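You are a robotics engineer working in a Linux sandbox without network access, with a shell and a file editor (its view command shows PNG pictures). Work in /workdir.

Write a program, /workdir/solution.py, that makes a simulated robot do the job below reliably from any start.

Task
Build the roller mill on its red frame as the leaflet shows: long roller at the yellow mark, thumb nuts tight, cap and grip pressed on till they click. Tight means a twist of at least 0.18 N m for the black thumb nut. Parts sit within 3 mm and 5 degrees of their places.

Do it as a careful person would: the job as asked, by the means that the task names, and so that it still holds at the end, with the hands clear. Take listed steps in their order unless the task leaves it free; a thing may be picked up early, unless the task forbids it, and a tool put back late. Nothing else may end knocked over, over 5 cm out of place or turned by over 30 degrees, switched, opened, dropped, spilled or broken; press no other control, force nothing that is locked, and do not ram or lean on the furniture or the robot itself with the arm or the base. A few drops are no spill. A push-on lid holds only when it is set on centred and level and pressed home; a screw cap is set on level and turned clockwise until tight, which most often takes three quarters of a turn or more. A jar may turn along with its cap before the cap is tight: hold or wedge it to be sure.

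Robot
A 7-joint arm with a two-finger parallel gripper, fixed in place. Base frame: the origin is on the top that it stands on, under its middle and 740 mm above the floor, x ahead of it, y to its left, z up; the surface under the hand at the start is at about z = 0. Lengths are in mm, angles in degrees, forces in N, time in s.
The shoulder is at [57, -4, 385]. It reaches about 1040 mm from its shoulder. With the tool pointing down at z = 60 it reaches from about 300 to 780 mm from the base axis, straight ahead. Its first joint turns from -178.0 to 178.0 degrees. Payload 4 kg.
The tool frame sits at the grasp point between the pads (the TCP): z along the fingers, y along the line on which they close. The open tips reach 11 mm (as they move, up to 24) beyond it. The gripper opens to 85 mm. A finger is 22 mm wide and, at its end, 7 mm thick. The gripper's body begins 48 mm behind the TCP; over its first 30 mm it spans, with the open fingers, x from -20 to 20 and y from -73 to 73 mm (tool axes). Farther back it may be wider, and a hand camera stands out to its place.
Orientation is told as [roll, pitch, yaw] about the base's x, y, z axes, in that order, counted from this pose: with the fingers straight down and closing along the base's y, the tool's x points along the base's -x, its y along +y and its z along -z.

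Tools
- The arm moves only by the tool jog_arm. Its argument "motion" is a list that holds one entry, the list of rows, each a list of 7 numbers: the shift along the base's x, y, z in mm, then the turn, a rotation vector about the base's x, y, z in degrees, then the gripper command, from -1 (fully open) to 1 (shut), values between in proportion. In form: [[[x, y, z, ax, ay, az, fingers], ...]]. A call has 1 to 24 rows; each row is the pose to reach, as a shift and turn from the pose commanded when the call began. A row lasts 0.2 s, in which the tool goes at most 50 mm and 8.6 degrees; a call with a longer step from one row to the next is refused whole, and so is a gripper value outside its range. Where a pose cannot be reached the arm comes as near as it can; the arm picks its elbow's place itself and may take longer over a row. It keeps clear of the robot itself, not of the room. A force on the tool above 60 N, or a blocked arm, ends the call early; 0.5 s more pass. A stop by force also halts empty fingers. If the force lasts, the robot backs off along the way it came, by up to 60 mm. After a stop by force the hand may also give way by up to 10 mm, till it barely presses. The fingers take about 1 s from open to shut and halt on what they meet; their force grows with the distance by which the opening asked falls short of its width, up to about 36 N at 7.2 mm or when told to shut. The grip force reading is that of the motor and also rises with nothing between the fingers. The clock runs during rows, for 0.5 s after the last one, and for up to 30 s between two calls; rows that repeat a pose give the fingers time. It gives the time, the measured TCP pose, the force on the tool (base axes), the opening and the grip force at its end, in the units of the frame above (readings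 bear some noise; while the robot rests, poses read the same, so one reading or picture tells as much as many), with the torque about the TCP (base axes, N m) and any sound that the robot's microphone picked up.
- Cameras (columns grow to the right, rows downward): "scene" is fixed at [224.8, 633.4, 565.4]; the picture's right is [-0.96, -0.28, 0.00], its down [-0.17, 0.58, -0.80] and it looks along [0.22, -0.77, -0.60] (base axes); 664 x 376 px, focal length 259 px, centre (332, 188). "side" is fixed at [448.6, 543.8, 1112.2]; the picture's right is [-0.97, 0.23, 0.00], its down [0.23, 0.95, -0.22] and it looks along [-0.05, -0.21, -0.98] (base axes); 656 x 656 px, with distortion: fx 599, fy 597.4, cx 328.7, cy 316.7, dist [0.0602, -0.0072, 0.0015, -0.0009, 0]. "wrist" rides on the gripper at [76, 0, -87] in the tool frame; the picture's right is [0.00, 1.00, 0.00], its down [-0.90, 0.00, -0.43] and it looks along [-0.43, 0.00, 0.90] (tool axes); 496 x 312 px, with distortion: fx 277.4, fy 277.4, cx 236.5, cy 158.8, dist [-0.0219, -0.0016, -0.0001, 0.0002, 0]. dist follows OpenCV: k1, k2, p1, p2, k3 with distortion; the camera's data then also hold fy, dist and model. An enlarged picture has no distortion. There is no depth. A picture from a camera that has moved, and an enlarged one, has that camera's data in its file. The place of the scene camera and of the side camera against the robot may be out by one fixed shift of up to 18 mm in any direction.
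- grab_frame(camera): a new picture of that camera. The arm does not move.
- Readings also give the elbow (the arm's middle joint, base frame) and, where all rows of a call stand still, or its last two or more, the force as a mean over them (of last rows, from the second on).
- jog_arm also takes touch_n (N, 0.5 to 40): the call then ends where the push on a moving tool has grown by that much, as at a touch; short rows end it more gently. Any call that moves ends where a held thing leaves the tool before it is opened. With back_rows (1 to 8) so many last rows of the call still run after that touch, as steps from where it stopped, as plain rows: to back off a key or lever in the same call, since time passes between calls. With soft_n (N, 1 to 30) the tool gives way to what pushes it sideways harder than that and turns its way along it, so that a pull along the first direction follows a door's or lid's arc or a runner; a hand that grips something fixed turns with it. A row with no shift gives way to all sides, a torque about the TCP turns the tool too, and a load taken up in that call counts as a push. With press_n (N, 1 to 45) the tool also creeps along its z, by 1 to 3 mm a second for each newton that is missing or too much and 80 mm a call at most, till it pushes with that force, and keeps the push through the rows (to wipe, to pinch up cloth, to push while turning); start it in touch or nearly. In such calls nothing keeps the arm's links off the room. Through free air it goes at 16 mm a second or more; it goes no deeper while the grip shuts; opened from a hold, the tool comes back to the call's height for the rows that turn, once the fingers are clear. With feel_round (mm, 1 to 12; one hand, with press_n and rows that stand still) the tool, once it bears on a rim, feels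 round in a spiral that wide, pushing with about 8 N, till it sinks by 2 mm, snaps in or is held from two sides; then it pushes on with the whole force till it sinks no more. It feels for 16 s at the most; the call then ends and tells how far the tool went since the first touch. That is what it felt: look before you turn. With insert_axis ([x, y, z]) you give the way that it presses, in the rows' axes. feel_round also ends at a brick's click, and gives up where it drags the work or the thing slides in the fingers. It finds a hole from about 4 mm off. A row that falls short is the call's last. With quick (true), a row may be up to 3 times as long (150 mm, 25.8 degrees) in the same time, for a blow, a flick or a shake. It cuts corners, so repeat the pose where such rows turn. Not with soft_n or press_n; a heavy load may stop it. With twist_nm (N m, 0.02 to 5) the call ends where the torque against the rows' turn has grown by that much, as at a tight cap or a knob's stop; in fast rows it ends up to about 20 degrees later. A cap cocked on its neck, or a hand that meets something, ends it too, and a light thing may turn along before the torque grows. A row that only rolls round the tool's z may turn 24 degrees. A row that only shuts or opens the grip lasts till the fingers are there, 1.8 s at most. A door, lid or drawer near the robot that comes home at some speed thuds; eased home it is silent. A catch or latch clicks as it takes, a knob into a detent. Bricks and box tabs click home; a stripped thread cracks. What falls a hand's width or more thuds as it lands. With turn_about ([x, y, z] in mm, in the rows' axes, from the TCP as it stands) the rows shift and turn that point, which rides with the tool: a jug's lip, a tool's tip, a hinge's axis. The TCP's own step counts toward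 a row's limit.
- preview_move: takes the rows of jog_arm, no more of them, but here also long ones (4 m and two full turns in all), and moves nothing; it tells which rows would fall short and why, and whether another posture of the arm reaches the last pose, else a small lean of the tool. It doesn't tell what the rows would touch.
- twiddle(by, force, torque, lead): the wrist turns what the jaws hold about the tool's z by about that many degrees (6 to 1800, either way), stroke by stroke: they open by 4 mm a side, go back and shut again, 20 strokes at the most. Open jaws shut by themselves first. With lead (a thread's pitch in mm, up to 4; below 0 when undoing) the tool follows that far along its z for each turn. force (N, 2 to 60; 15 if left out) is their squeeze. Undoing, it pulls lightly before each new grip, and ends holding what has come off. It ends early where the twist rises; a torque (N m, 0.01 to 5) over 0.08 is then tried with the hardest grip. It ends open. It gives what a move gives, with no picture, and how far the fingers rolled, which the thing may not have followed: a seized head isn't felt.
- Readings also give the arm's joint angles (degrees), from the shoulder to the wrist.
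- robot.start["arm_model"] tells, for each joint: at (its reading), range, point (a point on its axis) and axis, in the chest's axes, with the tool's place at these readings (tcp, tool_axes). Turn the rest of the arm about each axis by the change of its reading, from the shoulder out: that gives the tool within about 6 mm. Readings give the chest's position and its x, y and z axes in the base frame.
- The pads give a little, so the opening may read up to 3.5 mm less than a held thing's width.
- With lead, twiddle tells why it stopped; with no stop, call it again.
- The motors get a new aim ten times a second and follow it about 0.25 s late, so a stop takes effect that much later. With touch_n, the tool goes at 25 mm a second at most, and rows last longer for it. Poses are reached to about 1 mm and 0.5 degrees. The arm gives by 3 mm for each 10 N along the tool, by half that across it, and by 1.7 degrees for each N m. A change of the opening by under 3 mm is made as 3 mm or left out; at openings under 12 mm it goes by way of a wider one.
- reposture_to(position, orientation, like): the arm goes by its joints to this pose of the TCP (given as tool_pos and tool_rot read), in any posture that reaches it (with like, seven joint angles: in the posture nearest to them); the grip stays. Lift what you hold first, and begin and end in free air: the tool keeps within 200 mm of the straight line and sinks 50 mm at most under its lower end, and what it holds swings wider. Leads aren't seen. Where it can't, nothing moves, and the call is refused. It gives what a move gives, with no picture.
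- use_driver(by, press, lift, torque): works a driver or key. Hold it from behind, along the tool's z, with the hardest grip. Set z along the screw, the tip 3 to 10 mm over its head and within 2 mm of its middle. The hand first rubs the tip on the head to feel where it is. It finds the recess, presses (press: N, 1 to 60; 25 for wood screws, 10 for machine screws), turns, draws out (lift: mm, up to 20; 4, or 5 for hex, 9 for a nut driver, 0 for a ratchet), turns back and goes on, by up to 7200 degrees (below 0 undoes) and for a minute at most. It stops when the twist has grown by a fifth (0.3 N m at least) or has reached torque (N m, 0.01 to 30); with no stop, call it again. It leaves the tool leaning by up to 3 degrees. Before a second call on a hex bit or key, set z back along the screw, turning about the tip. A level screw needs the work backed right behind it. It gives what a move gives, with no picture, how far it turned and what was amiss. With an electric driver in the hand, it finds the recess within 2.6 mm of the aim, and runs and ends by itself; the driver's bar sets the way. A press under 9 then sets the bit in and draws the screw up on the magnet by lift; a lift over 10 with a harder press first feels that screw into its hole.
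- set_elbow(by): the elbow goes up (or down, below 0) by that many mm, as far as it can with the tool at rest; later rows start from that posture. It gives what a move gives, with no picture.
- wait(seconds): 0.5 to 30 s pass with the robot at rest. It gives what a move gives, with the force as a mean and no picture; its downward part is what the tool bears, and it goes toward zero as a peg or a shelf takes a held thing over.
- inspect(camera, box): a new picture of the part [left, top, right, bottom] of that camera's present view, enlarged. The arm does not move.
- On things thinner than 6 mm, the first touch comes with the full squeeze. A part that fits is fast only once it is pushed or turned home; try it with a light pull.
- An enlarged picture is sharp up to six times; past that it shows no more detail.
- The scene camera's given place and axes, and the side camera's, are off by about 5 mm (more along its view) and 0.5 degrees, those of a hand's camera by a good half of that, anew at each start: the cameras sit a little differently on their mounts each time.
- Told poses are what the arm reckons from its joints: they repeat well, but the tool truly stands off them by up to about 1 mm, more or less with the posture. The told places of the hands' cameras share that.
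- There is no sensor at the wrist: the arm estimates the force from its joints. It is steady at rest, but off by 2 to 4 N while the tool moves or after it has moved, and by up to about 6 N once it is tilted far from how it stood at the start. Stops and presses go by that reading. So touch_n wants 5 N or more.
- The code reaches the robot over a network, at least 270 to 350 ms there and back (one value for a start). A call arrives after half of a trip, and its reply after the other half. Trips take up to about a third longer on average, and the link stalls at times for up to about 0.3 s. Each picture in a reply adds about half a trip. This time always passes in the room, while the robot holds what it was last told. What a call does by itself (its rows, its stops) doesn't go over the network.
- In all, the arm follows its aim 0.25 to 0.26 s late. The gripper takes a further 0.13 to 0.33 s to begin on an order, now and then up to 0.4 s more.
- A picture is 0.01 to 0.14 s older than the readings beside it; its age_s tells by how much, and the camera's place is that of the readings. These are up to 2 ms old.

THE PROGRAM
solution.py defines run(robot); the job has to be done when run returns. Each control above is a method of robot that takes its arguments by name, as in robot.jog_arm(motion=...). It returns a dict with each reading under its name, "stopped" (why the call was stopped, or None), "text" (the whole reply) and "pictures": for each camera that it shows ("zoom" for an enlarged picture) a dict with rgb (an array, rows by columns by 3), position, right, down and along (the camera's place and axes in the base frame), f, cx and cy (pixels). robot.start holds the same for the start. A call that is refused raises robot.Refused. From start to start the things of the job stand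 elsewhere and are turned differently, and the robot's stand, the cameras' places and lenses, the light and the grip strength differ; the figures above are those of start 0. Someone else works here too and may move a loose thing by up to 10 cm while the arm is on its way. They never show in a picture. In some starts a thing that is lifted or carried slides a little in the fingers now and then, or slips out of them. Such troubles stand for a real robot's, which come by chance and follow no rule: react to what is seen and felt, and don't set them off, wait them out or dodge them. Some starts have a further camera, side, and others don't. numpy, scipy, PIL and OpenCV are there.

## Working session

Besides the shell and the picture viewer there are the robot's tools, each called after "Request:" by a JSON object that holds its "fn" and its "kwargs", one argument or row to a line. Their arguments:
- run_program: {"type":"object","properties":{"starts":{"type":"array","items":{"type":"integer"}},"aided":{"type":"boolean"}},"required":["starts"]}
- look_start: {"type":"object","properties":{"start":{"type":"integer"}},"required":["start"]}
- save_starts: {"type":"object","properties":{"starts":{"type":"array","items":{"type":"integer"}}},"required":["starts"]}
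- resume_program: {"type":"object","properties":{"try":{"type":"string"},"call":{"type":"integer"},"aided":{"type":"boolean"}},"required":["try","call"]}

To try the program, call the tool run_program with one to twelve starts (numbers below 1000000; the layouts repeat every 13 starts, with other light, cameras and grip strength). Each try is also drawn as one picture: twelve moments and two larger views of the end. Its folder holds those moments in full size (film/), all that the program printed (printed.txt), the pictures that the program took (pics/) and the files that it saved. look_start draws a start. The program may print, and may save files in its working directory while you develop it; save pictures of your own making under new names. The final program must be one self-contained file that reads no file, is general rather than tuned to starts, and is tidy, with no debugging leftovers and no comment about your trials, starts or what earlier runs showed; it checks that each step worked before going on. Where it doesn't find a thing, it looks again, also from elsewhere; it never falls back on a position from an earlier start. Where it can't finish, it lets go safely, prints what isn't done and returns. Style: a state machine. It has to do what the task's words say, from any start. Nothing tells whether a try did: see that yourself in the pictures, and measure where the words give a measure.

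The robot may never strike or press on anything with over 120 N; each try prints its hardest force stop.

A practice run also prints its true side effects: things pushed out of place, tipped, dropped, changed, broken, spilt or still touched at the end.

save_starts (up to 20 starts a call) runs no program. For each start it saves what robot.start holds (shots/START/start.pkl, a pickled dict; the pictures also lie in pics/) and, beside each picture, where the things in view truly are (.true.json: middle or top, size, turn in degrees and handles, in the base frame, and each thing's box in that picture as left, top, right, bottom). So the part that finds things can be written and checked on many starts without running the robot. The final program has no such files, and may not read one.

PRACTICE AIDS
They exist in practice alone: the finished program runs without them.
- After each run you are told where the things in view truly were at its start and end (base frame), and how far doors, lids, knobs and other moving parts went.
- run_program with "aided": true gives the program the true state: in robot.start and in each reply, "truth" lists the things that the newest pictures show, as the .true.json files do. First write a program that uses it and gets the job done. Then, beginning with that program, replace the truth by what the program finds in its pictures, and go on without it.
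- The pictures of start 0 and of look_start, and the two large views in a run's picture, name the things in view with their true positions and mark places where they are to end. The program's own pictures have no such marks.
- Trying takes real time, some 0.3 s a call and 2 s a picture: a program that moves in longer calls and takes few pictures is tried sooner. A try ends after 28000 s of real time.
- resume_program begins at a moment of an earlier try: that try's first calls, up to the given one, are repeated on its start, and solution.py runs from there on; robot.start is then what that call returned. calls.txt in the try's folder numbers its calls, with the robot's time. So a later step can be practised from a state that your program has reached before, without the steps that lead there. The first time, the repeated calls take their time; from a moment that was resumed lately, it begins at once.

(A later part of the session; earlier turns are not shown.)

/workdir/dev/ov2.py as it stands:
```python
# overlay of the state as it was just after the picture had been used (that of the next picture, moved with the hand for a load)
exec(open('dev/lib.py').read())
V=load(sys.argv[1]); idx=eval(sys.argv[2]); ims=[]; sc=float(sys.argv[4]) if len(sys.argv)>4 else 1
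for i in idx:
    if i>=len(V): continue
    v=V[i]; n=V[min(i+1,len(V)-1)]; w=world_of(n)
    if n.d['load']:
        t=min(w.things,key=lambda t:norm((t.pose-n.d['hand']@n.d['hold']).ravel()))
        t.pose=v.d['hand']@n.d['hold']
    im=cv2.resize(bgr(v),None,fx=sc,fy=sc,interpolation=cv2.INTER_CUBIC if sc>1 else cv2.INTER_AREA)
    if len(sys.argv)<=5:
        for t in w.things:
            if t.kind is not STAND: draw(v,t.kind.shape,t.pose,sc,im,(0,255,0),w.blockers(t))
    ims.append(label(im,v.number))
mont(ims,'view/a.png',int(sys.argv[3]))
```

View /workdir/view/a.png

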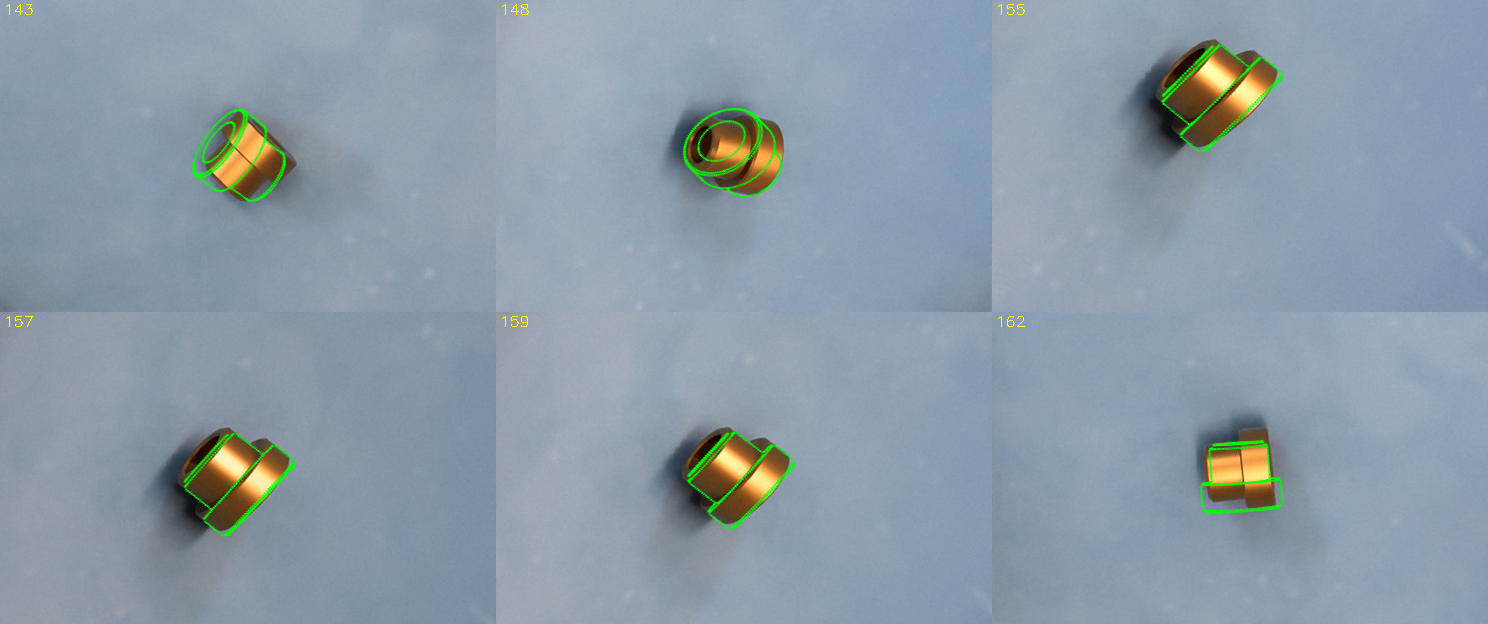

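```bash
cd /workdir; n=$(grep -n "TROUBLE" runs/029_start18/log.txt | sed -n 2p | cut -d: -f1); tail -n +$((n-6)) runs/029_start18/log.txt | grep -v "read\|settle\|travel\|STATE" | cut -c1-190 | head -40; echo ======; n=$(grep -n "TROUBLE" runs/029_start20/log.txt | head -1 | cut -d: -f1); tail -n +$((n-6)) runs/029_start20/log.txt | grep -v "read\|settle\|travel\|STATE\|no route" | cut -c1-190 | head -70
```

```text
[153]   load 60 cheek panel match 0.93 by [-0.16 -0.12 -0.12] [ 0.25 -0.18 -0.1 ] gap 50.0 F -0.4
[156] TROUBLE the arm was stopped on its way
[159]   refit 61 tray match 0.92 by [-0.48 -0.34  0.05] [ 0.    0.   -0.02]
[204]   no route to [-152.82   34.99  357.12] [-131.69  -22.32   30.    131.8    23.92   63.51  -69.61]
[218]   no route to [-154.36   33.72  357.12] [-135.46  -24.59   30.    132.65   21.91   60.71  -45.26]
[227]   no route to [-155.37   32.    357.12] [-143.09  -24.59   30.    132.65   16.19   57.83  -15.29]
[238]   no route to [-165.03   45.33  424.24] [-130.    -24.71   30.    119.75   23.24   77.08  -66.01]
[248]   no route to [-158.88   49.55  424.24] [-130.25  -22.16   30.    118.76   23.13   79.67  -85.45]
[257]   identify 72 [ 364.61 -531.93   10.  ] [('cheek panel', 0, 0.16)]
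[261]   no route to [-148.96   95.63  357.12] [-150.87  -14.48   30.    128.06   21.23   63.96  -89.1 ]
[263]   no route to [-91.51  43.64 418.17] [-141.76  -36.11    0.    130.9    24.79   80.7   -81.34]
[266]   no route to [-110.89   26.43  418.17] [-140.54  -23.76    0.    126.9    24.89   82.05 -104.09]
[269]   no route to [-110.71   25.96  349.17] [-140.34  -19.13    0.    138.23   26.75   67.75 -111.45]
[273]   no route to [-111.99   20.15  348.2 ] [-143.31  -19.91   30.    131.22   10.7    66.57  107.51]
[278]   identify 74 [ 537.25 -116.81   10.  ] [('cheek panel', 90, 0.7), ('cheek panel', 90, 0.69), ('cheek panel', 0, 0.25)]
[278] found cheek panel [ 562.72 -134.12    2.59] 90.0
[279]   plan cheek panel [ 703.04 -325.59   64.65] tilt 0.0 lean 0.0 direct Care(wary=6, room=0.8, air=18.0, drops=(0, 1))
[282]   refit 75 cheek panel match 0.85 by [ 0.11 -0.56 -0.1 ] [ 0.    0.   -0.11]
[285]   load 76 cheek panel match 0.92 by [-0.28  0.04 -0.04] [-0.19 -0.42  0.07] gap 50.0 F -0.8
[291]   load 77 cheek panel match 0.86 by [-0.01 -0.    0.01] [-0.02  0.    0.01] gap 50.0 F 2.2
[291]   mill 78 match 0.75 by [-0.15 -0.09 -0.14] 0.05 z 0.28
[292]   sight 79 frame match 0.72 by [-0.06 -0.01  0.  ] -0.0
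[296]   lowered to [-0.31  0.37 -0.26] above 0 F [-0.4  0.3  1.5]
[298]   check 81 cheek panel match 0.82 by [-0.05  0.1  -0.53] [-0.   0.3 -0.1]
[319]   refit 82 cheek panel match 0.7 by [-1.76 -0.3   0.  ] [-0.    0.   -0.13]
[319] TROUBLE there is no cheek panel that the hand can take
[339]   refit 83 cheek panel match 0.67 by [1.49 0.52 0.01] [-0.    0.    0.66]
[339] TROUBLE there is no cheek panel that the hand can take
[363]   refit 84 cheek panel match 0.62 by [-0.61  0.26 -0.  ] [ 0.    0.   -0.76]
[363] TROUBLE there is no cheek panel that the hand can take
======
[225]   load 77 short roller match 0.72 by [ 0.25  0.01 -0.31] [ 0.02  0.08 -0.  ] gap 10.0 F -5.1
[226] TROUBLE the arm was stopped on its way
[232]   identify 79 [470.13 172.18  10.  ] [('short roller', 90, 0.36), ('short roller', 90, 0.33)]
[241]   identify 82 [479.18 171.26  10.  ] [('short roller', 90, 0.51), ('short roller', 90, 0.35)]
[241] found short roller [471.68 169.62  16.27] 90.0
[244]   refit 83 short roller match 0.55 by [-0.65  0.48  0.  ] [ 0.   -0.    0.83]
[248]   plan short roller [471.03 170.1   16.28] tilt 90.0 lean 30.0 stage Care(wary=6, room=0.8, air=18.0, drops=(0, 1, 2.5, 4))
[251]   refit 84 short roller match 0.48 by [0.09 0.26 0.01] [0.   0.   1.39]
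[254]   load poor 85 0.47
[259]   load 85 short roller match 0.59 by [ 1.77 -0.31 -1.35] [-0.05  4.43  0.53] gap 31.6 F -3.1
[263]   load poor 87 0.46
[270]   load 87 short roller match 0.51 by [-1.25 -0.03  0.73] [ 0.02 -3.44 -0.4 ] gap 31.6 F -3.2
[272]   load poor 89 0.51
[276]   load 89 short roller match 0.55 by [ 0.16  0.04 -0.06] [ 0.01  0.43 -0.06] gap 31.6 F -3.6
[280]   plan short roller [611.29 152.41  16.2 ] tilt 90.0 lean 30.0 stage Care(wary=6, room=0.8, air=18.0, drops=(0, 1, 2.5, 4))
[282]   refit 91 short roller match 0.46 by [ 0.94  0.17 -0.01] [-0.   -0.    1.11]
[285]   load poor 92 0.53
[291]   load 92 short roller match 0.57 by [ 0.48 -0.15 -0.15] [-0.02 -0.79  0.1 ] gap 31.6 F -3.1
[303]   load 94 short roller match 0.66 by [ 0.23  0.1  -0.31] [-0.04  0.45  0.26] gap 31.2 F -5.7
[306]   plan short roller [611.29 152.41  59.5 ] tilt 0.0 lean 0.0 direct Care(wary=6, room=0.8, air=18.0, drops=(0, 1))
[313]   refit 95 short roller match 0.27 by [-8.13  1.93  0.  ] [ 0. -0. -0.]
[313] TROUBLE the short roller is no longer there
[319]   identify 97 [601.43 152.45  10.  ] [('short roller', 90, 0.4), ('short roller', 90, 0.34)]
[403]   REFUSED [  7.2   6.3 -12.9 101.3  20.1  67.1 -87.8] -> [ -2.38 -31.65 -30.   133.43  -3.42  73.4  -83.03]
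[412]   REFUSED [ 17.1 -23.4   0.1 126.6   4.9  82.6  33.4] -> [-18.37 -31.39   0.   122.73   9.4  100.38  39.12]
[420]   REFUSED [ 17.1 -23.4   0.1 126.6   4.9  82.6  33.4] -> [  -9.83  -21.78    0.    141.18   18.76   96.3  -154.15]
[420]   REFUSED [ 17.1 -23.4   0.1 126.6   4.9  82.6  33.4] -> [  7.87  -2.46 -29.95 124.89   0.22  90.78  94.87]
[437]   identify 107 [609.88 150.38  10.  ] [('short roller', 90, 0.56), ('short roller', 90, 0.32)]
[437] found short roller [596.83 151.41  16.27] 90.0
[439]   refit 108 short roller match 0.56 by [-0.15 -0.1   0.01] [ 0.   -0.   -0.49]
[441]   plan short roller [596.68 151.32  16.29] tilt 90.0 lean 45.0 stage Care(wary=6, room=0.8, air=18.0, drops=(0, 1, 2.5, 4))
[445]   refit 109 short roller match 0.48 by [ 0.5  -0.    0.01] [ 0.   -0.    0.42]
[448]   load 110 short roller match 0.63 by [ 0.41  0.03 -0.31] [ 0.03  0.76 -0.12] gap 32.0 F -6.5
[455]   load 111 short roller match 0.65 by [ 0.11  0.05 -0.01] [ 0.01 -0.29 -0.04] gap 32.0 F -5.6
[458]   plan short roller [611.29 152.41  59.5 ] tilt 0.0 lean 0.0 direct Care(wary=6, room=0.8, air=18.0, drops=(0, 1))
[459] TROUBLE the arm was stopped on its way
[461]   plan short roller [611.29 152.41  59.5 ] tilt 0.0 lean 0.0 direct Care(wary=6, room=0.8, air=18.0, drops=(0, 1))
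[463]   refit 112 short roller match 0.09 by [-3.22 -8.93 -0.  ] [-0.  0.  0.]
[463] TROUBLE the short roller is no longer there
[467]   identify 114 [590.   111.34  10.  ] [('short roller', 90, 0.35), ('short roller', 90, 0.31)]
[535]   identify 121 [599.3  109.96  10.  ] [('short roller', 90, 0.55), ('short roller', 90, 0.43)]
[535] found short roller [589.63  97.42  16.22] 90.0
[538]   refit 122 short roller match 0.55 by [0.   0.21 0.02] [ 0.   -0.   -0.01]
[572]   refit 123 short roller match 0.55 by [-0.15 -0.17  0.  ] [ 0.   -0.    0.01]
[572] TROUBLE there is no short roller that the hand can take
```

```bash
cd /workdir; export OMP_NUM_THREADS=1; for r in "254 \[254\]" ; do :; done; awk '/^\[(29[0-9]|30[0-9]|31[0-3]|45[0-9])\]/' runs/029_start20/log.txt | cut -c1-230 | grep -v "no route"; python dev/ov2.py 29_20 "[84,85,87,91,92,94,95,110,111,112,122,123]" 4 0.75
```

```text
[291]   load 92 short roller match 0.57 by [ 0.48 -0.15 -0.15] [-0.02 -0.79  0.1 ] gap 31.6 F -3.1
[291] STATE PUT_DOWN short roller
[292]   travel 3 legs to [599.79 152.55  85.25] [   5.26   74.07  -30.    125.75  -25.68  -85.39 -158.09] [[611.0, 158.0, 118.0], [740.0, 153.0, 145.0]]
[294]    read 531.3 [610.6 157.8 118. ] F [ 0.  -0.6 -3.7] gap 31.6  
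[296]    read 536.8 [682.3 173.7  62.5] F [ 0.  -1.  -4.7] gap 31.2  
[298]    read 542.4 [729.3 170.3  72.7] F [-0.3 -1.9 -4.7] gap 31.2  
[300]    read 547.9 [739.5 152.4 145.4] F [ 0.8 -3.7 -5.2] gap 31.2  
[301]    read 550.4 [599.4 152.3  85. ] F [ 2.1 -2.7 -5.5] gap 31.2  
[302]    read 551.7 [599.8 152.4  85.2] F [ 2.  -2.8 -5.7] gap 31.2  
[303]   load 94 short roller match 0.66 by [ 0.23  0.1  -0.31] [-0.04  0.45  0.26] gap 31.2 F -5.7
[304]    read 554.3 [599.9 152.3  62.6] F [-0.1 -3.7 -3.6] gap 31.2  
[305]    read 556.9 [599.8 152.4  55.1] F [ 0.7 -4.  -4. ] gap 31.2  
[305]    read 558.9 [599.7 152.4  55. ] F [ 1.  -3.6 -1. ] gap 42.8  
[306]    read 561.3 [600.1 152.5  85. ] F [ 0.9 -3.7 -2.2] gap 43.2  
[306] STATE FIND_PARTS short roller
[306] STATE PLAN short roller
[306]   plan short roller [611.29 152.41  59.5 ] tilt 0.0 lean 0.0 direct Care(wary=6, room=0.8, air=18.0, drops=(0, 1))
[306] STATE TAKE short roller
[307]    read 563.7 [600.3 152.6  85.5] F [ 1.2 -3.7 -1.6] gap 31.2  
[307]   travel 2 legs to [611.29 152.41 167.39] [15.45 48.95  0.   76.97 -0.   54.08 -0.45] [[645.0, 153.0, 196.0]]
[308]    read 566.0 [644.9 152.1 195.7] F [ 1.3 -3.4 -6.2] gap 31.2  
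[309]    read 569.6 [668.2 246.3 143.1] F [ 1.6 -2.9 -4.9] gap 31.2  
[311]    read 573.3 [647.9 249.4 125.3] F [ 0.4 -1.9 -4.3] gap 31.2  
[312]    read 577.0 [611.1 152.  167.6] F [ 1.1  0.  -4.2] gap 31.2  
[313]    read 578.4 [611.2 152.1 167.5] F [ 1.1  0.  -4.4] gap 31.2  
[313]   refit 95 short roller match 0.27 by [-8.13  1.93  0.  ] [ 0. -0. -0.]
[313] TROUBLE the short roller is no longer there
[313] STATE RECOVER short roller
[450]    read 782.5 [647.9 154.6  79.9] F [ 0.6 -2.7 -5.8] gap 32.0  
[452]    read 785.6 [643.5 156.3  55.5] F [ 1.  -1.2 -4.9] gap 32.0  
[452]    read 788.7 [603.1 154.  109.8] F [-0.1 -0.9 -4.9] gap 32.0  
[454]    read 792.3 [611.9 162.4  83.1] F [ 0.5 -0.5 -5.6] gap 32.0  
[454]    read 793.7 [611.8 162.5  83.2] F [ 0.5 -0.5 -5.6] gap 32.0  
[455]   load 111 short roller match 0.65 by [ 0.11  0.05 -0.01] [ 0.01 -0.29 -0.04] gap 32.0 F -5.6
[455]    read 796.4 [611.3 162.5  61.1] F [ 0.6 -0.7 -4.6] gap 32.0  
[456]    read 799.0 [611.5 162.   53.8] F [ 1.7 -0.4 -2.4] gap 32.0  
[457]    read 801.0 [611.2 162.3  52.7] F [ 1.5  0.8 -0.3] gap 42.4  
[457]    read 803.5 [611.7 162.4  83.4] F [ 1.9  0.6 -2.1] gap 42.4  
[457] STATE FIND_PARTS short roller
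[457] STATE PLAN short roller
[458]   plan short roller [611.29 152.41  59.5 ] tilt 0.0 lean 0.0 direct Care(wary=6, room=0.8, air=18.0, drops=(0, 1))
[458] STATE TAKE short roller
[458]    read 805.9 [611.6 162.2  83.1] F [ 1.7  0.5 -2. ] gap 32.0  
[459]   travel 1 legs to [611.29 152.41 167.39] [15.45 48.95  0.   76.97 -0.   54.08 -0.45] []
[459]    read 808.5 [605.8 155.1 112.5] F [0.2 0.6 0.4] gap 23.2 the held thing left the tool; the commanded pose is now the measured one 
[459] TROUBLE the arm was stopped on its way
[459] STATE RECOVER short roller
```

View /workdir/view/a.png

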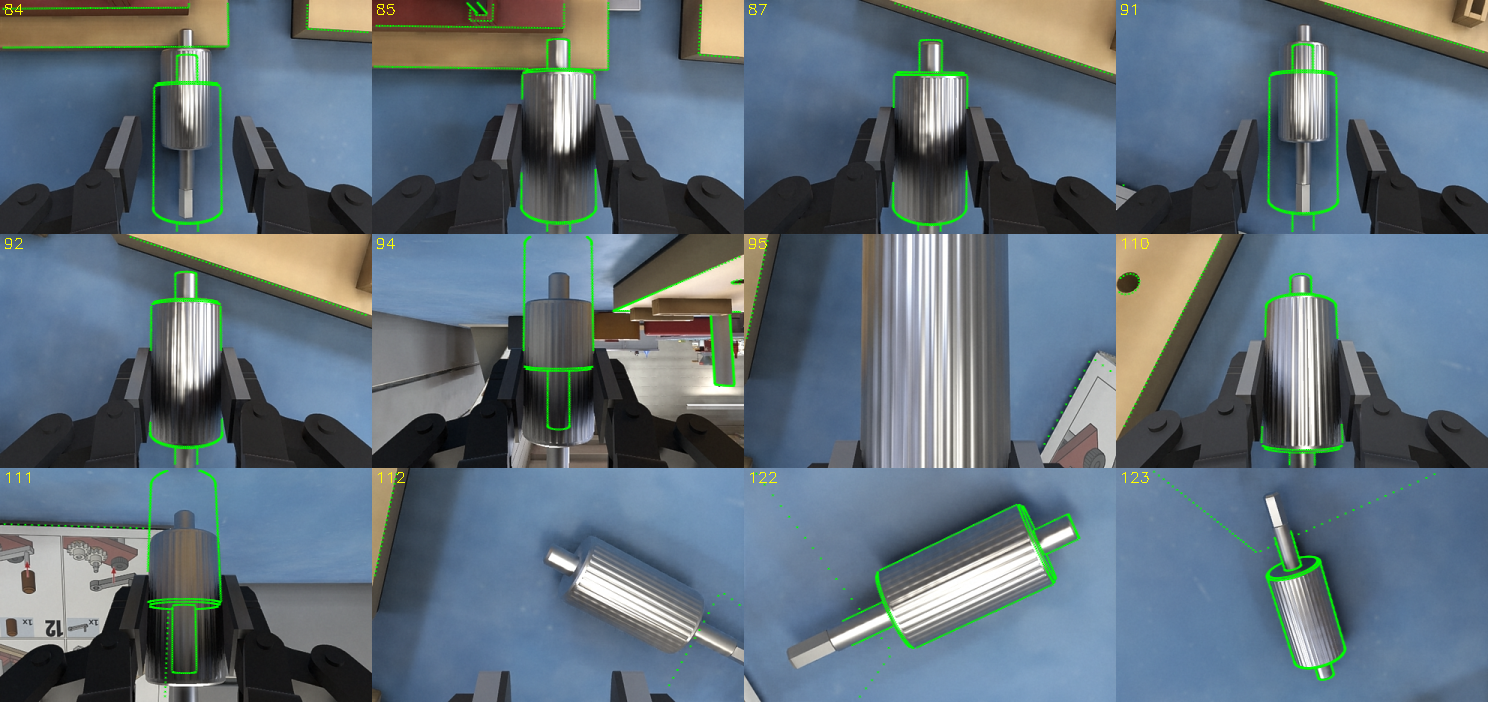

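```bash
cd /workdir; export OMP_NUM_THREADS=1; python dev/ov2.py 29_18 "[73,74,82,83,84,85]" 3 1; grep -E "travel|STATE" runs/029_start18/log.txt | awk '/^\[(15[6-9]|1[6-9][0-9]|2[0-7][0-9])\]/' | cut -c1-120 | head -30
```

```text
[156] STATE RECOVER cheek panel at the marked side
[157] STATE FIND_PARTS cheek panel at the marked side
[157]   travel 1 legs to [ 683.6  -231.81  382.12] [-18.35  43.69   0.    47.11   4.5   78.06 -22.16] []
[159]   travel 1 legs to [ 560.31 -100.07  357.12] [ -7.42  22.6    0.    88.59   7.52  58.88 -35.91] []
[161]   travel 1 legs to [ 691.18 -253.26  349.17] [-17.67  37.45   0.    69.07  11.96  50.76 -28.05] []
[164]   travel 1 legs to [302.82 -34.99 357.12] [  1.89 -12.31   0.   127.99   9.67  55.71 -46.74] []
[167]   travel 1 legs to [245.73 269.95 357.12] [ 63.2   -0.09   0.   117.75  10.14  53.96 -48.57] []
[170]   travel 1 legs to [ 401.07 -465.69  349.17] [-42.8   29.33   0.    83.54  25.46  55.72 -69.59] []
[177]   travel 2 legs to [  85.58 -183.65  357.12] [-121.14  -26.84  -30.    132.25   -8.67   60.84  -23.81] [[153.0, -2
[185]   travel 2 legs to [ 28.82 283.26 349.17] [ 70.89  -7.07   0.   130.44 -30.36  51.37  87.25] [[185.0, -283.0, 417.
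[190]   travel 1 legs to [ 755.73 -120.05  357.12] [-12.61  53.31   0.    32.42  -6.47  84.16  32.69] []
[193]   travel 1 legs to [ 395.73 -180.05  357.12] [-36.28   8.3    0.   108.46 -11.89  57.08  62.22] []
[248]   travel 1 legs to [ 405.39 -544.69  348.2 ] [-57.62  51.83   0.    35.87  -0.    92.3   77.62] []
[273]   travel 1 legs to [455.73 -60.05 357.12] [-13.75   8.77   0.   107.88  -8.25  53.61  38.09] []
[278] STATE PLAN cheek panel at the marked side
[279] STATE TAKE cheek panel at the marked side
```

View /workdir/view/a.png

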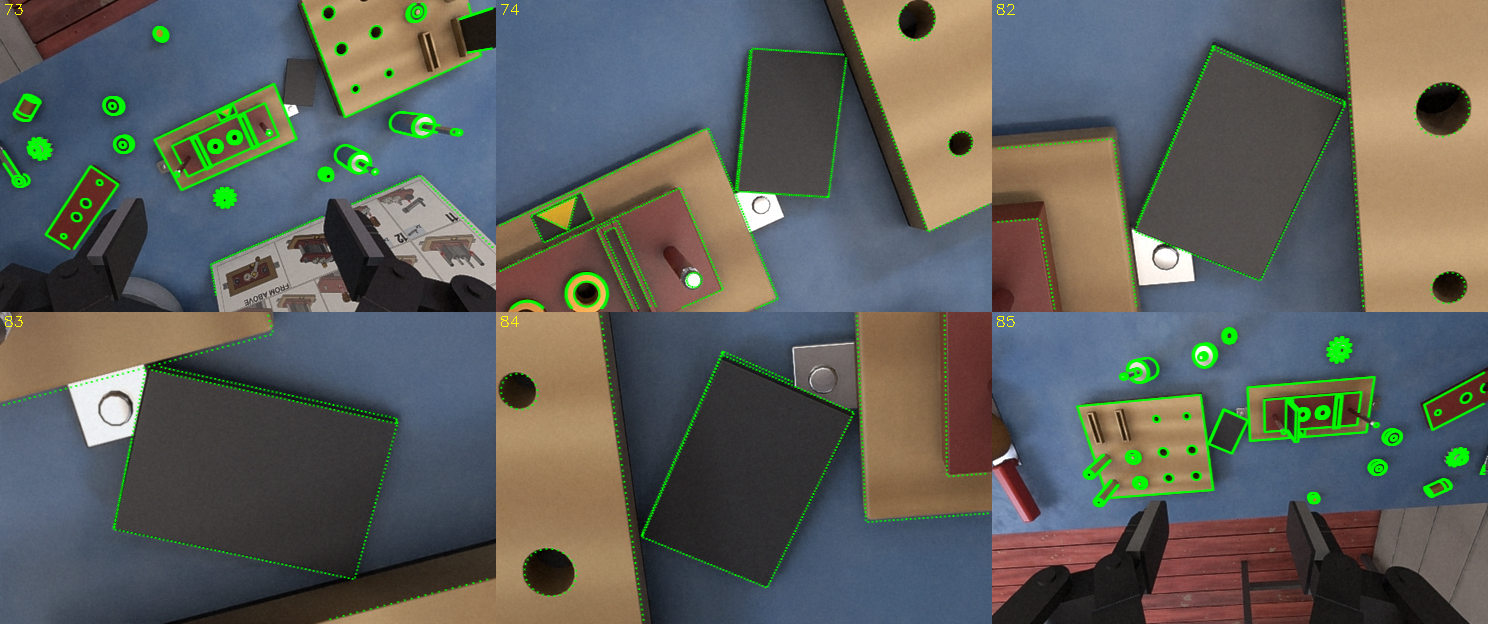

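```bash
cd /workdir; for f in runs/02[89]_*/log.txt; do echo -n "$f: "; grep -E "lowered to.*above 6.5|nut now at|fingers rolled" $f | sed -E 's/.*lowered to \[([^]]*)\].*/L \1/; s/.*nut now at \[([^]]*)\].*/N \1/; s/.*fingers rolled: ([-0-9.]*).*/R \1/' | awk '{printf "%s%s ", $1, $NF}'; echo; done; grep -h "check.*thumb nut" runs/02[89]_*/log.txt | cut -c1-120; n=$(grep -n "would not go in" runs/029_start14/log.txt | head -1 | cut -d: -f1); sed -n "$((n-50)),$((n+60))p" runs/029_start14/log.txt | grep -v "read\|settle" | cut -c1-150 | head -40
```

```text
runs/028_start13/log.txt: L5.84 R880.0 N3.64 R720.0 N2.14 R578.0 N-0.56 L7.44 R910.0 N5.24 R720.0 N2.64 R551.0 N0.95 
runs/028_start15/log.txt: L6.22 R870.0 N4.72 R720.0 N2.42 R579.0 N0.72 L7.37 R890.0 N4.47 R720.0 N2.08 R578.0 N0.47 
runs/028_start17/log.txt: L7.09 R880.0 N4.59 R720.0 N2.29 R579.0 N1.6 L7.78 R890.0 N4.08 R720.0 N2.28 R553.0 N-0.13 
runs/028_start19/log.txt: L6.95 R870.0 N4.75 R720.0 N2.35 R579.0 N1.25 L7.23 R890.0 N3.73 R720.0 N1.73 R579.0 N-0.07 
runs/029_start14/log.txt: L7.75 R870.0 N4.25 R720.0 N2.45 R579.0 N0.85 L7.49 R890.0 N5.69 R720.0 N1.89 R553.0 N-0. 
runs/029_start16/log.txt: L6.08 R860.0 N4.78 R720.0 N3.38 R604.0 N2.18 L7.05 R880.0 N5.44 R720.0 N3.85 R578.0 N3.15 R-780.0 
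runs/029_start18/log.txt: 
runs/029_start20/log.txt: 
runs/029_start22/log.txt: L8.02 R870.0 N6.52 R720.0 N4.42 R578.0 N3.12 R-960.0 
runs/029_start26/log.txt: 
[479]   check 159 thumb nut match 0.57 by [ 0.05  0.5  -0.76] [0.01 0.1  0.  ]
[565]   check 166 thumb nut match 0.6 by [ 0.28  0.38 -0.32] [ 0.02 -0.08  0.  ]
[395]   check 138 thumb nut match 0.57 by [-0.03  0.59 -0.55] [0.   0.11 0.  ]
[481]   check 145 thumb nut match 0.62 by [ 0.07  0.1  -0.4 ] [ 0.   -0.06  0.  ]
[469]   check 186 thumb nut match 0.59 by [ 0.33 -0.09 -0.41] [ 0.02 -0.05  0.  ]
[549]   check 193 thumb nut match 0.63 by [ 0.1  -0.44 -0.43] [-0.05 -0.1   0.  ]
[573]   check 184 thumb nut match 0.53 by [ 0.3   0.33 -0.73] [0.03 0.06 0.  ]
[652]   check 191 thumb nut match 0.57 by [ 0.38  0.26 -0.67] [ 0.01 -0.05  0.  ]
[534]   check 151 thumb nut match 0.53 by [-0.02  0.23 -0.22] [-0.   -0.08  0.  ]
[631]   check 158 thumb nut match 0.63 by [ 0.26 -0.19 -0.33] [-0.09 -0.1  -0.  ]
[963]   check 176 thumb nut match 0.61 by [ 0.1   0.31 -0.7 ] [0.01 0.07 0.  ]
[663]   travel 2 legs to [373.76 219.56 212.27] [ 30.08  28.16   0.   110.73  -8.48  45.86 -48.65] [[341.0, 252.0, 212.0]]
[667]   load 168 gear match 0.7 by [ 0.04  0.03 -0.05] [ 0.02 -0.19  0.02] gap 19.7 F 0.4
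[667]   mill 169 match 0.76 by [-0.19 -0.15  0.32] -0.2 z 103.84
[668]   sight 170 short roller match 0.73 by [-0.19  0.07  0.  ] -0.12
[671]   lowered to [ 0.01  0.08 10.45] above 10.5 F [2.3 1.3 1.5]
[671]   turn shaft by 10.7
[677]   lowered to [-0.38  0.09  7.25] above 0 F [-0.4  0.7  3.5]
[680]   lowered to [-0.04  0.43  7.35] above 0 F [-1.1  0.   1.3]
[685]   lowered to [-0.16  0.27  7.35] above 0 F [0.2 3.  2.1]
[699]   lowered to [-1.67 -0.53  6.46] above 0 F [0.9 2.4 2. ]
[704]   lowered to [-0.11  0.11  6.85] above 0 F [-0.9  0.6  0.8]
[710]   lowered to [-0.33 -0.43  6.85] above 0 F [-1.5  0.9  3.2]
[716]   lowered to [-0.27 -0.12  6.85] above 0 F [-0.9  1.2  4.3]
[723]   lowered to [-0.    0.03  7.15] above 0 F [-2.4  1.9  2.1]
[732]   lowered to [0.01 0.22 7.15] above 0 F [-3.2  2.3  2.5]
[740]   lowered to [-0.36  0.2   7.54] above 0 F [-1.5  3.1  0.2]
[751]   lowered to [-0.    0.27  7.15] above 0 F [-2.1  1.4  1.4]
[751] TROUBLE the part would not go in
[751] STATE RECOVER gear on the short roller
[756] STATE FIT gear on the short roller
[756]   travel 1 legs to [373.24 219.54 212.55] [ 30.9   28.54   0.   109.86  -6.98  47.07 -40.23] []
[758]   load 172 gear match 0.65 by [-0.07  0.01  0.04] [-0.01  1.91  0.15] gap 19.7 F 0.9
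[758]   travel 1 legs to [374.08 219.32 212.59] [ 29.81  29.45   0.   108.47  -8.39  49.12 -38.12] []
[759]   load 173 gear match 0.69 by [ 0.05  0.01 -0.03] [-0.02  0.16  0.  ] gap 19.7 F 0.8
[760]   mill 174 match 0.89 by [-0.58  0.49 -0.77] 0.02 z 103.07
[761]   sight 175 short roller match 0.62 by [ 0.21 -0.41  0.  ] -32.2
[765]   lowered to [-0.14 -0.61 11.4 ] above 10.5 F [0.1 2.8 1.4]
[765]   turn shaft by 2.2
[769]   lowered to [-0.15 -0.46  0.8 ] above 0 F [ 0.1 -0.3  0.4]
[771] STATE CHECK gear on the short roller
[771]   check 177 gear match 0.75 by [ 0.32 -0.04  0.49] [-0.14  0.15  0.66]
[771] STATE PLAN gear on the short roller
[775]   plan crank [173.7  249.97  18.06] tilt 0.0 lean 30.0 stage Care(wary=6, room=0.8, air=18.0, drops=(0, 1, 2.5, 4))
[775] STATE TAKE crank
[776]   travel 1 legs to [155.9  281.57  70.13] [ 87.26  52.47   0.   112.19  22.65  43.68  11.76] []
[778]   refit 178 crank match 0.72 by [0.46 2.27 0.  ] [-0.   -0.   -0.23]
[781] TROUBLE the hand was stopped on its way
[781] STATE RECOVER crank
[783] STATE FIND_PARTS crank
```

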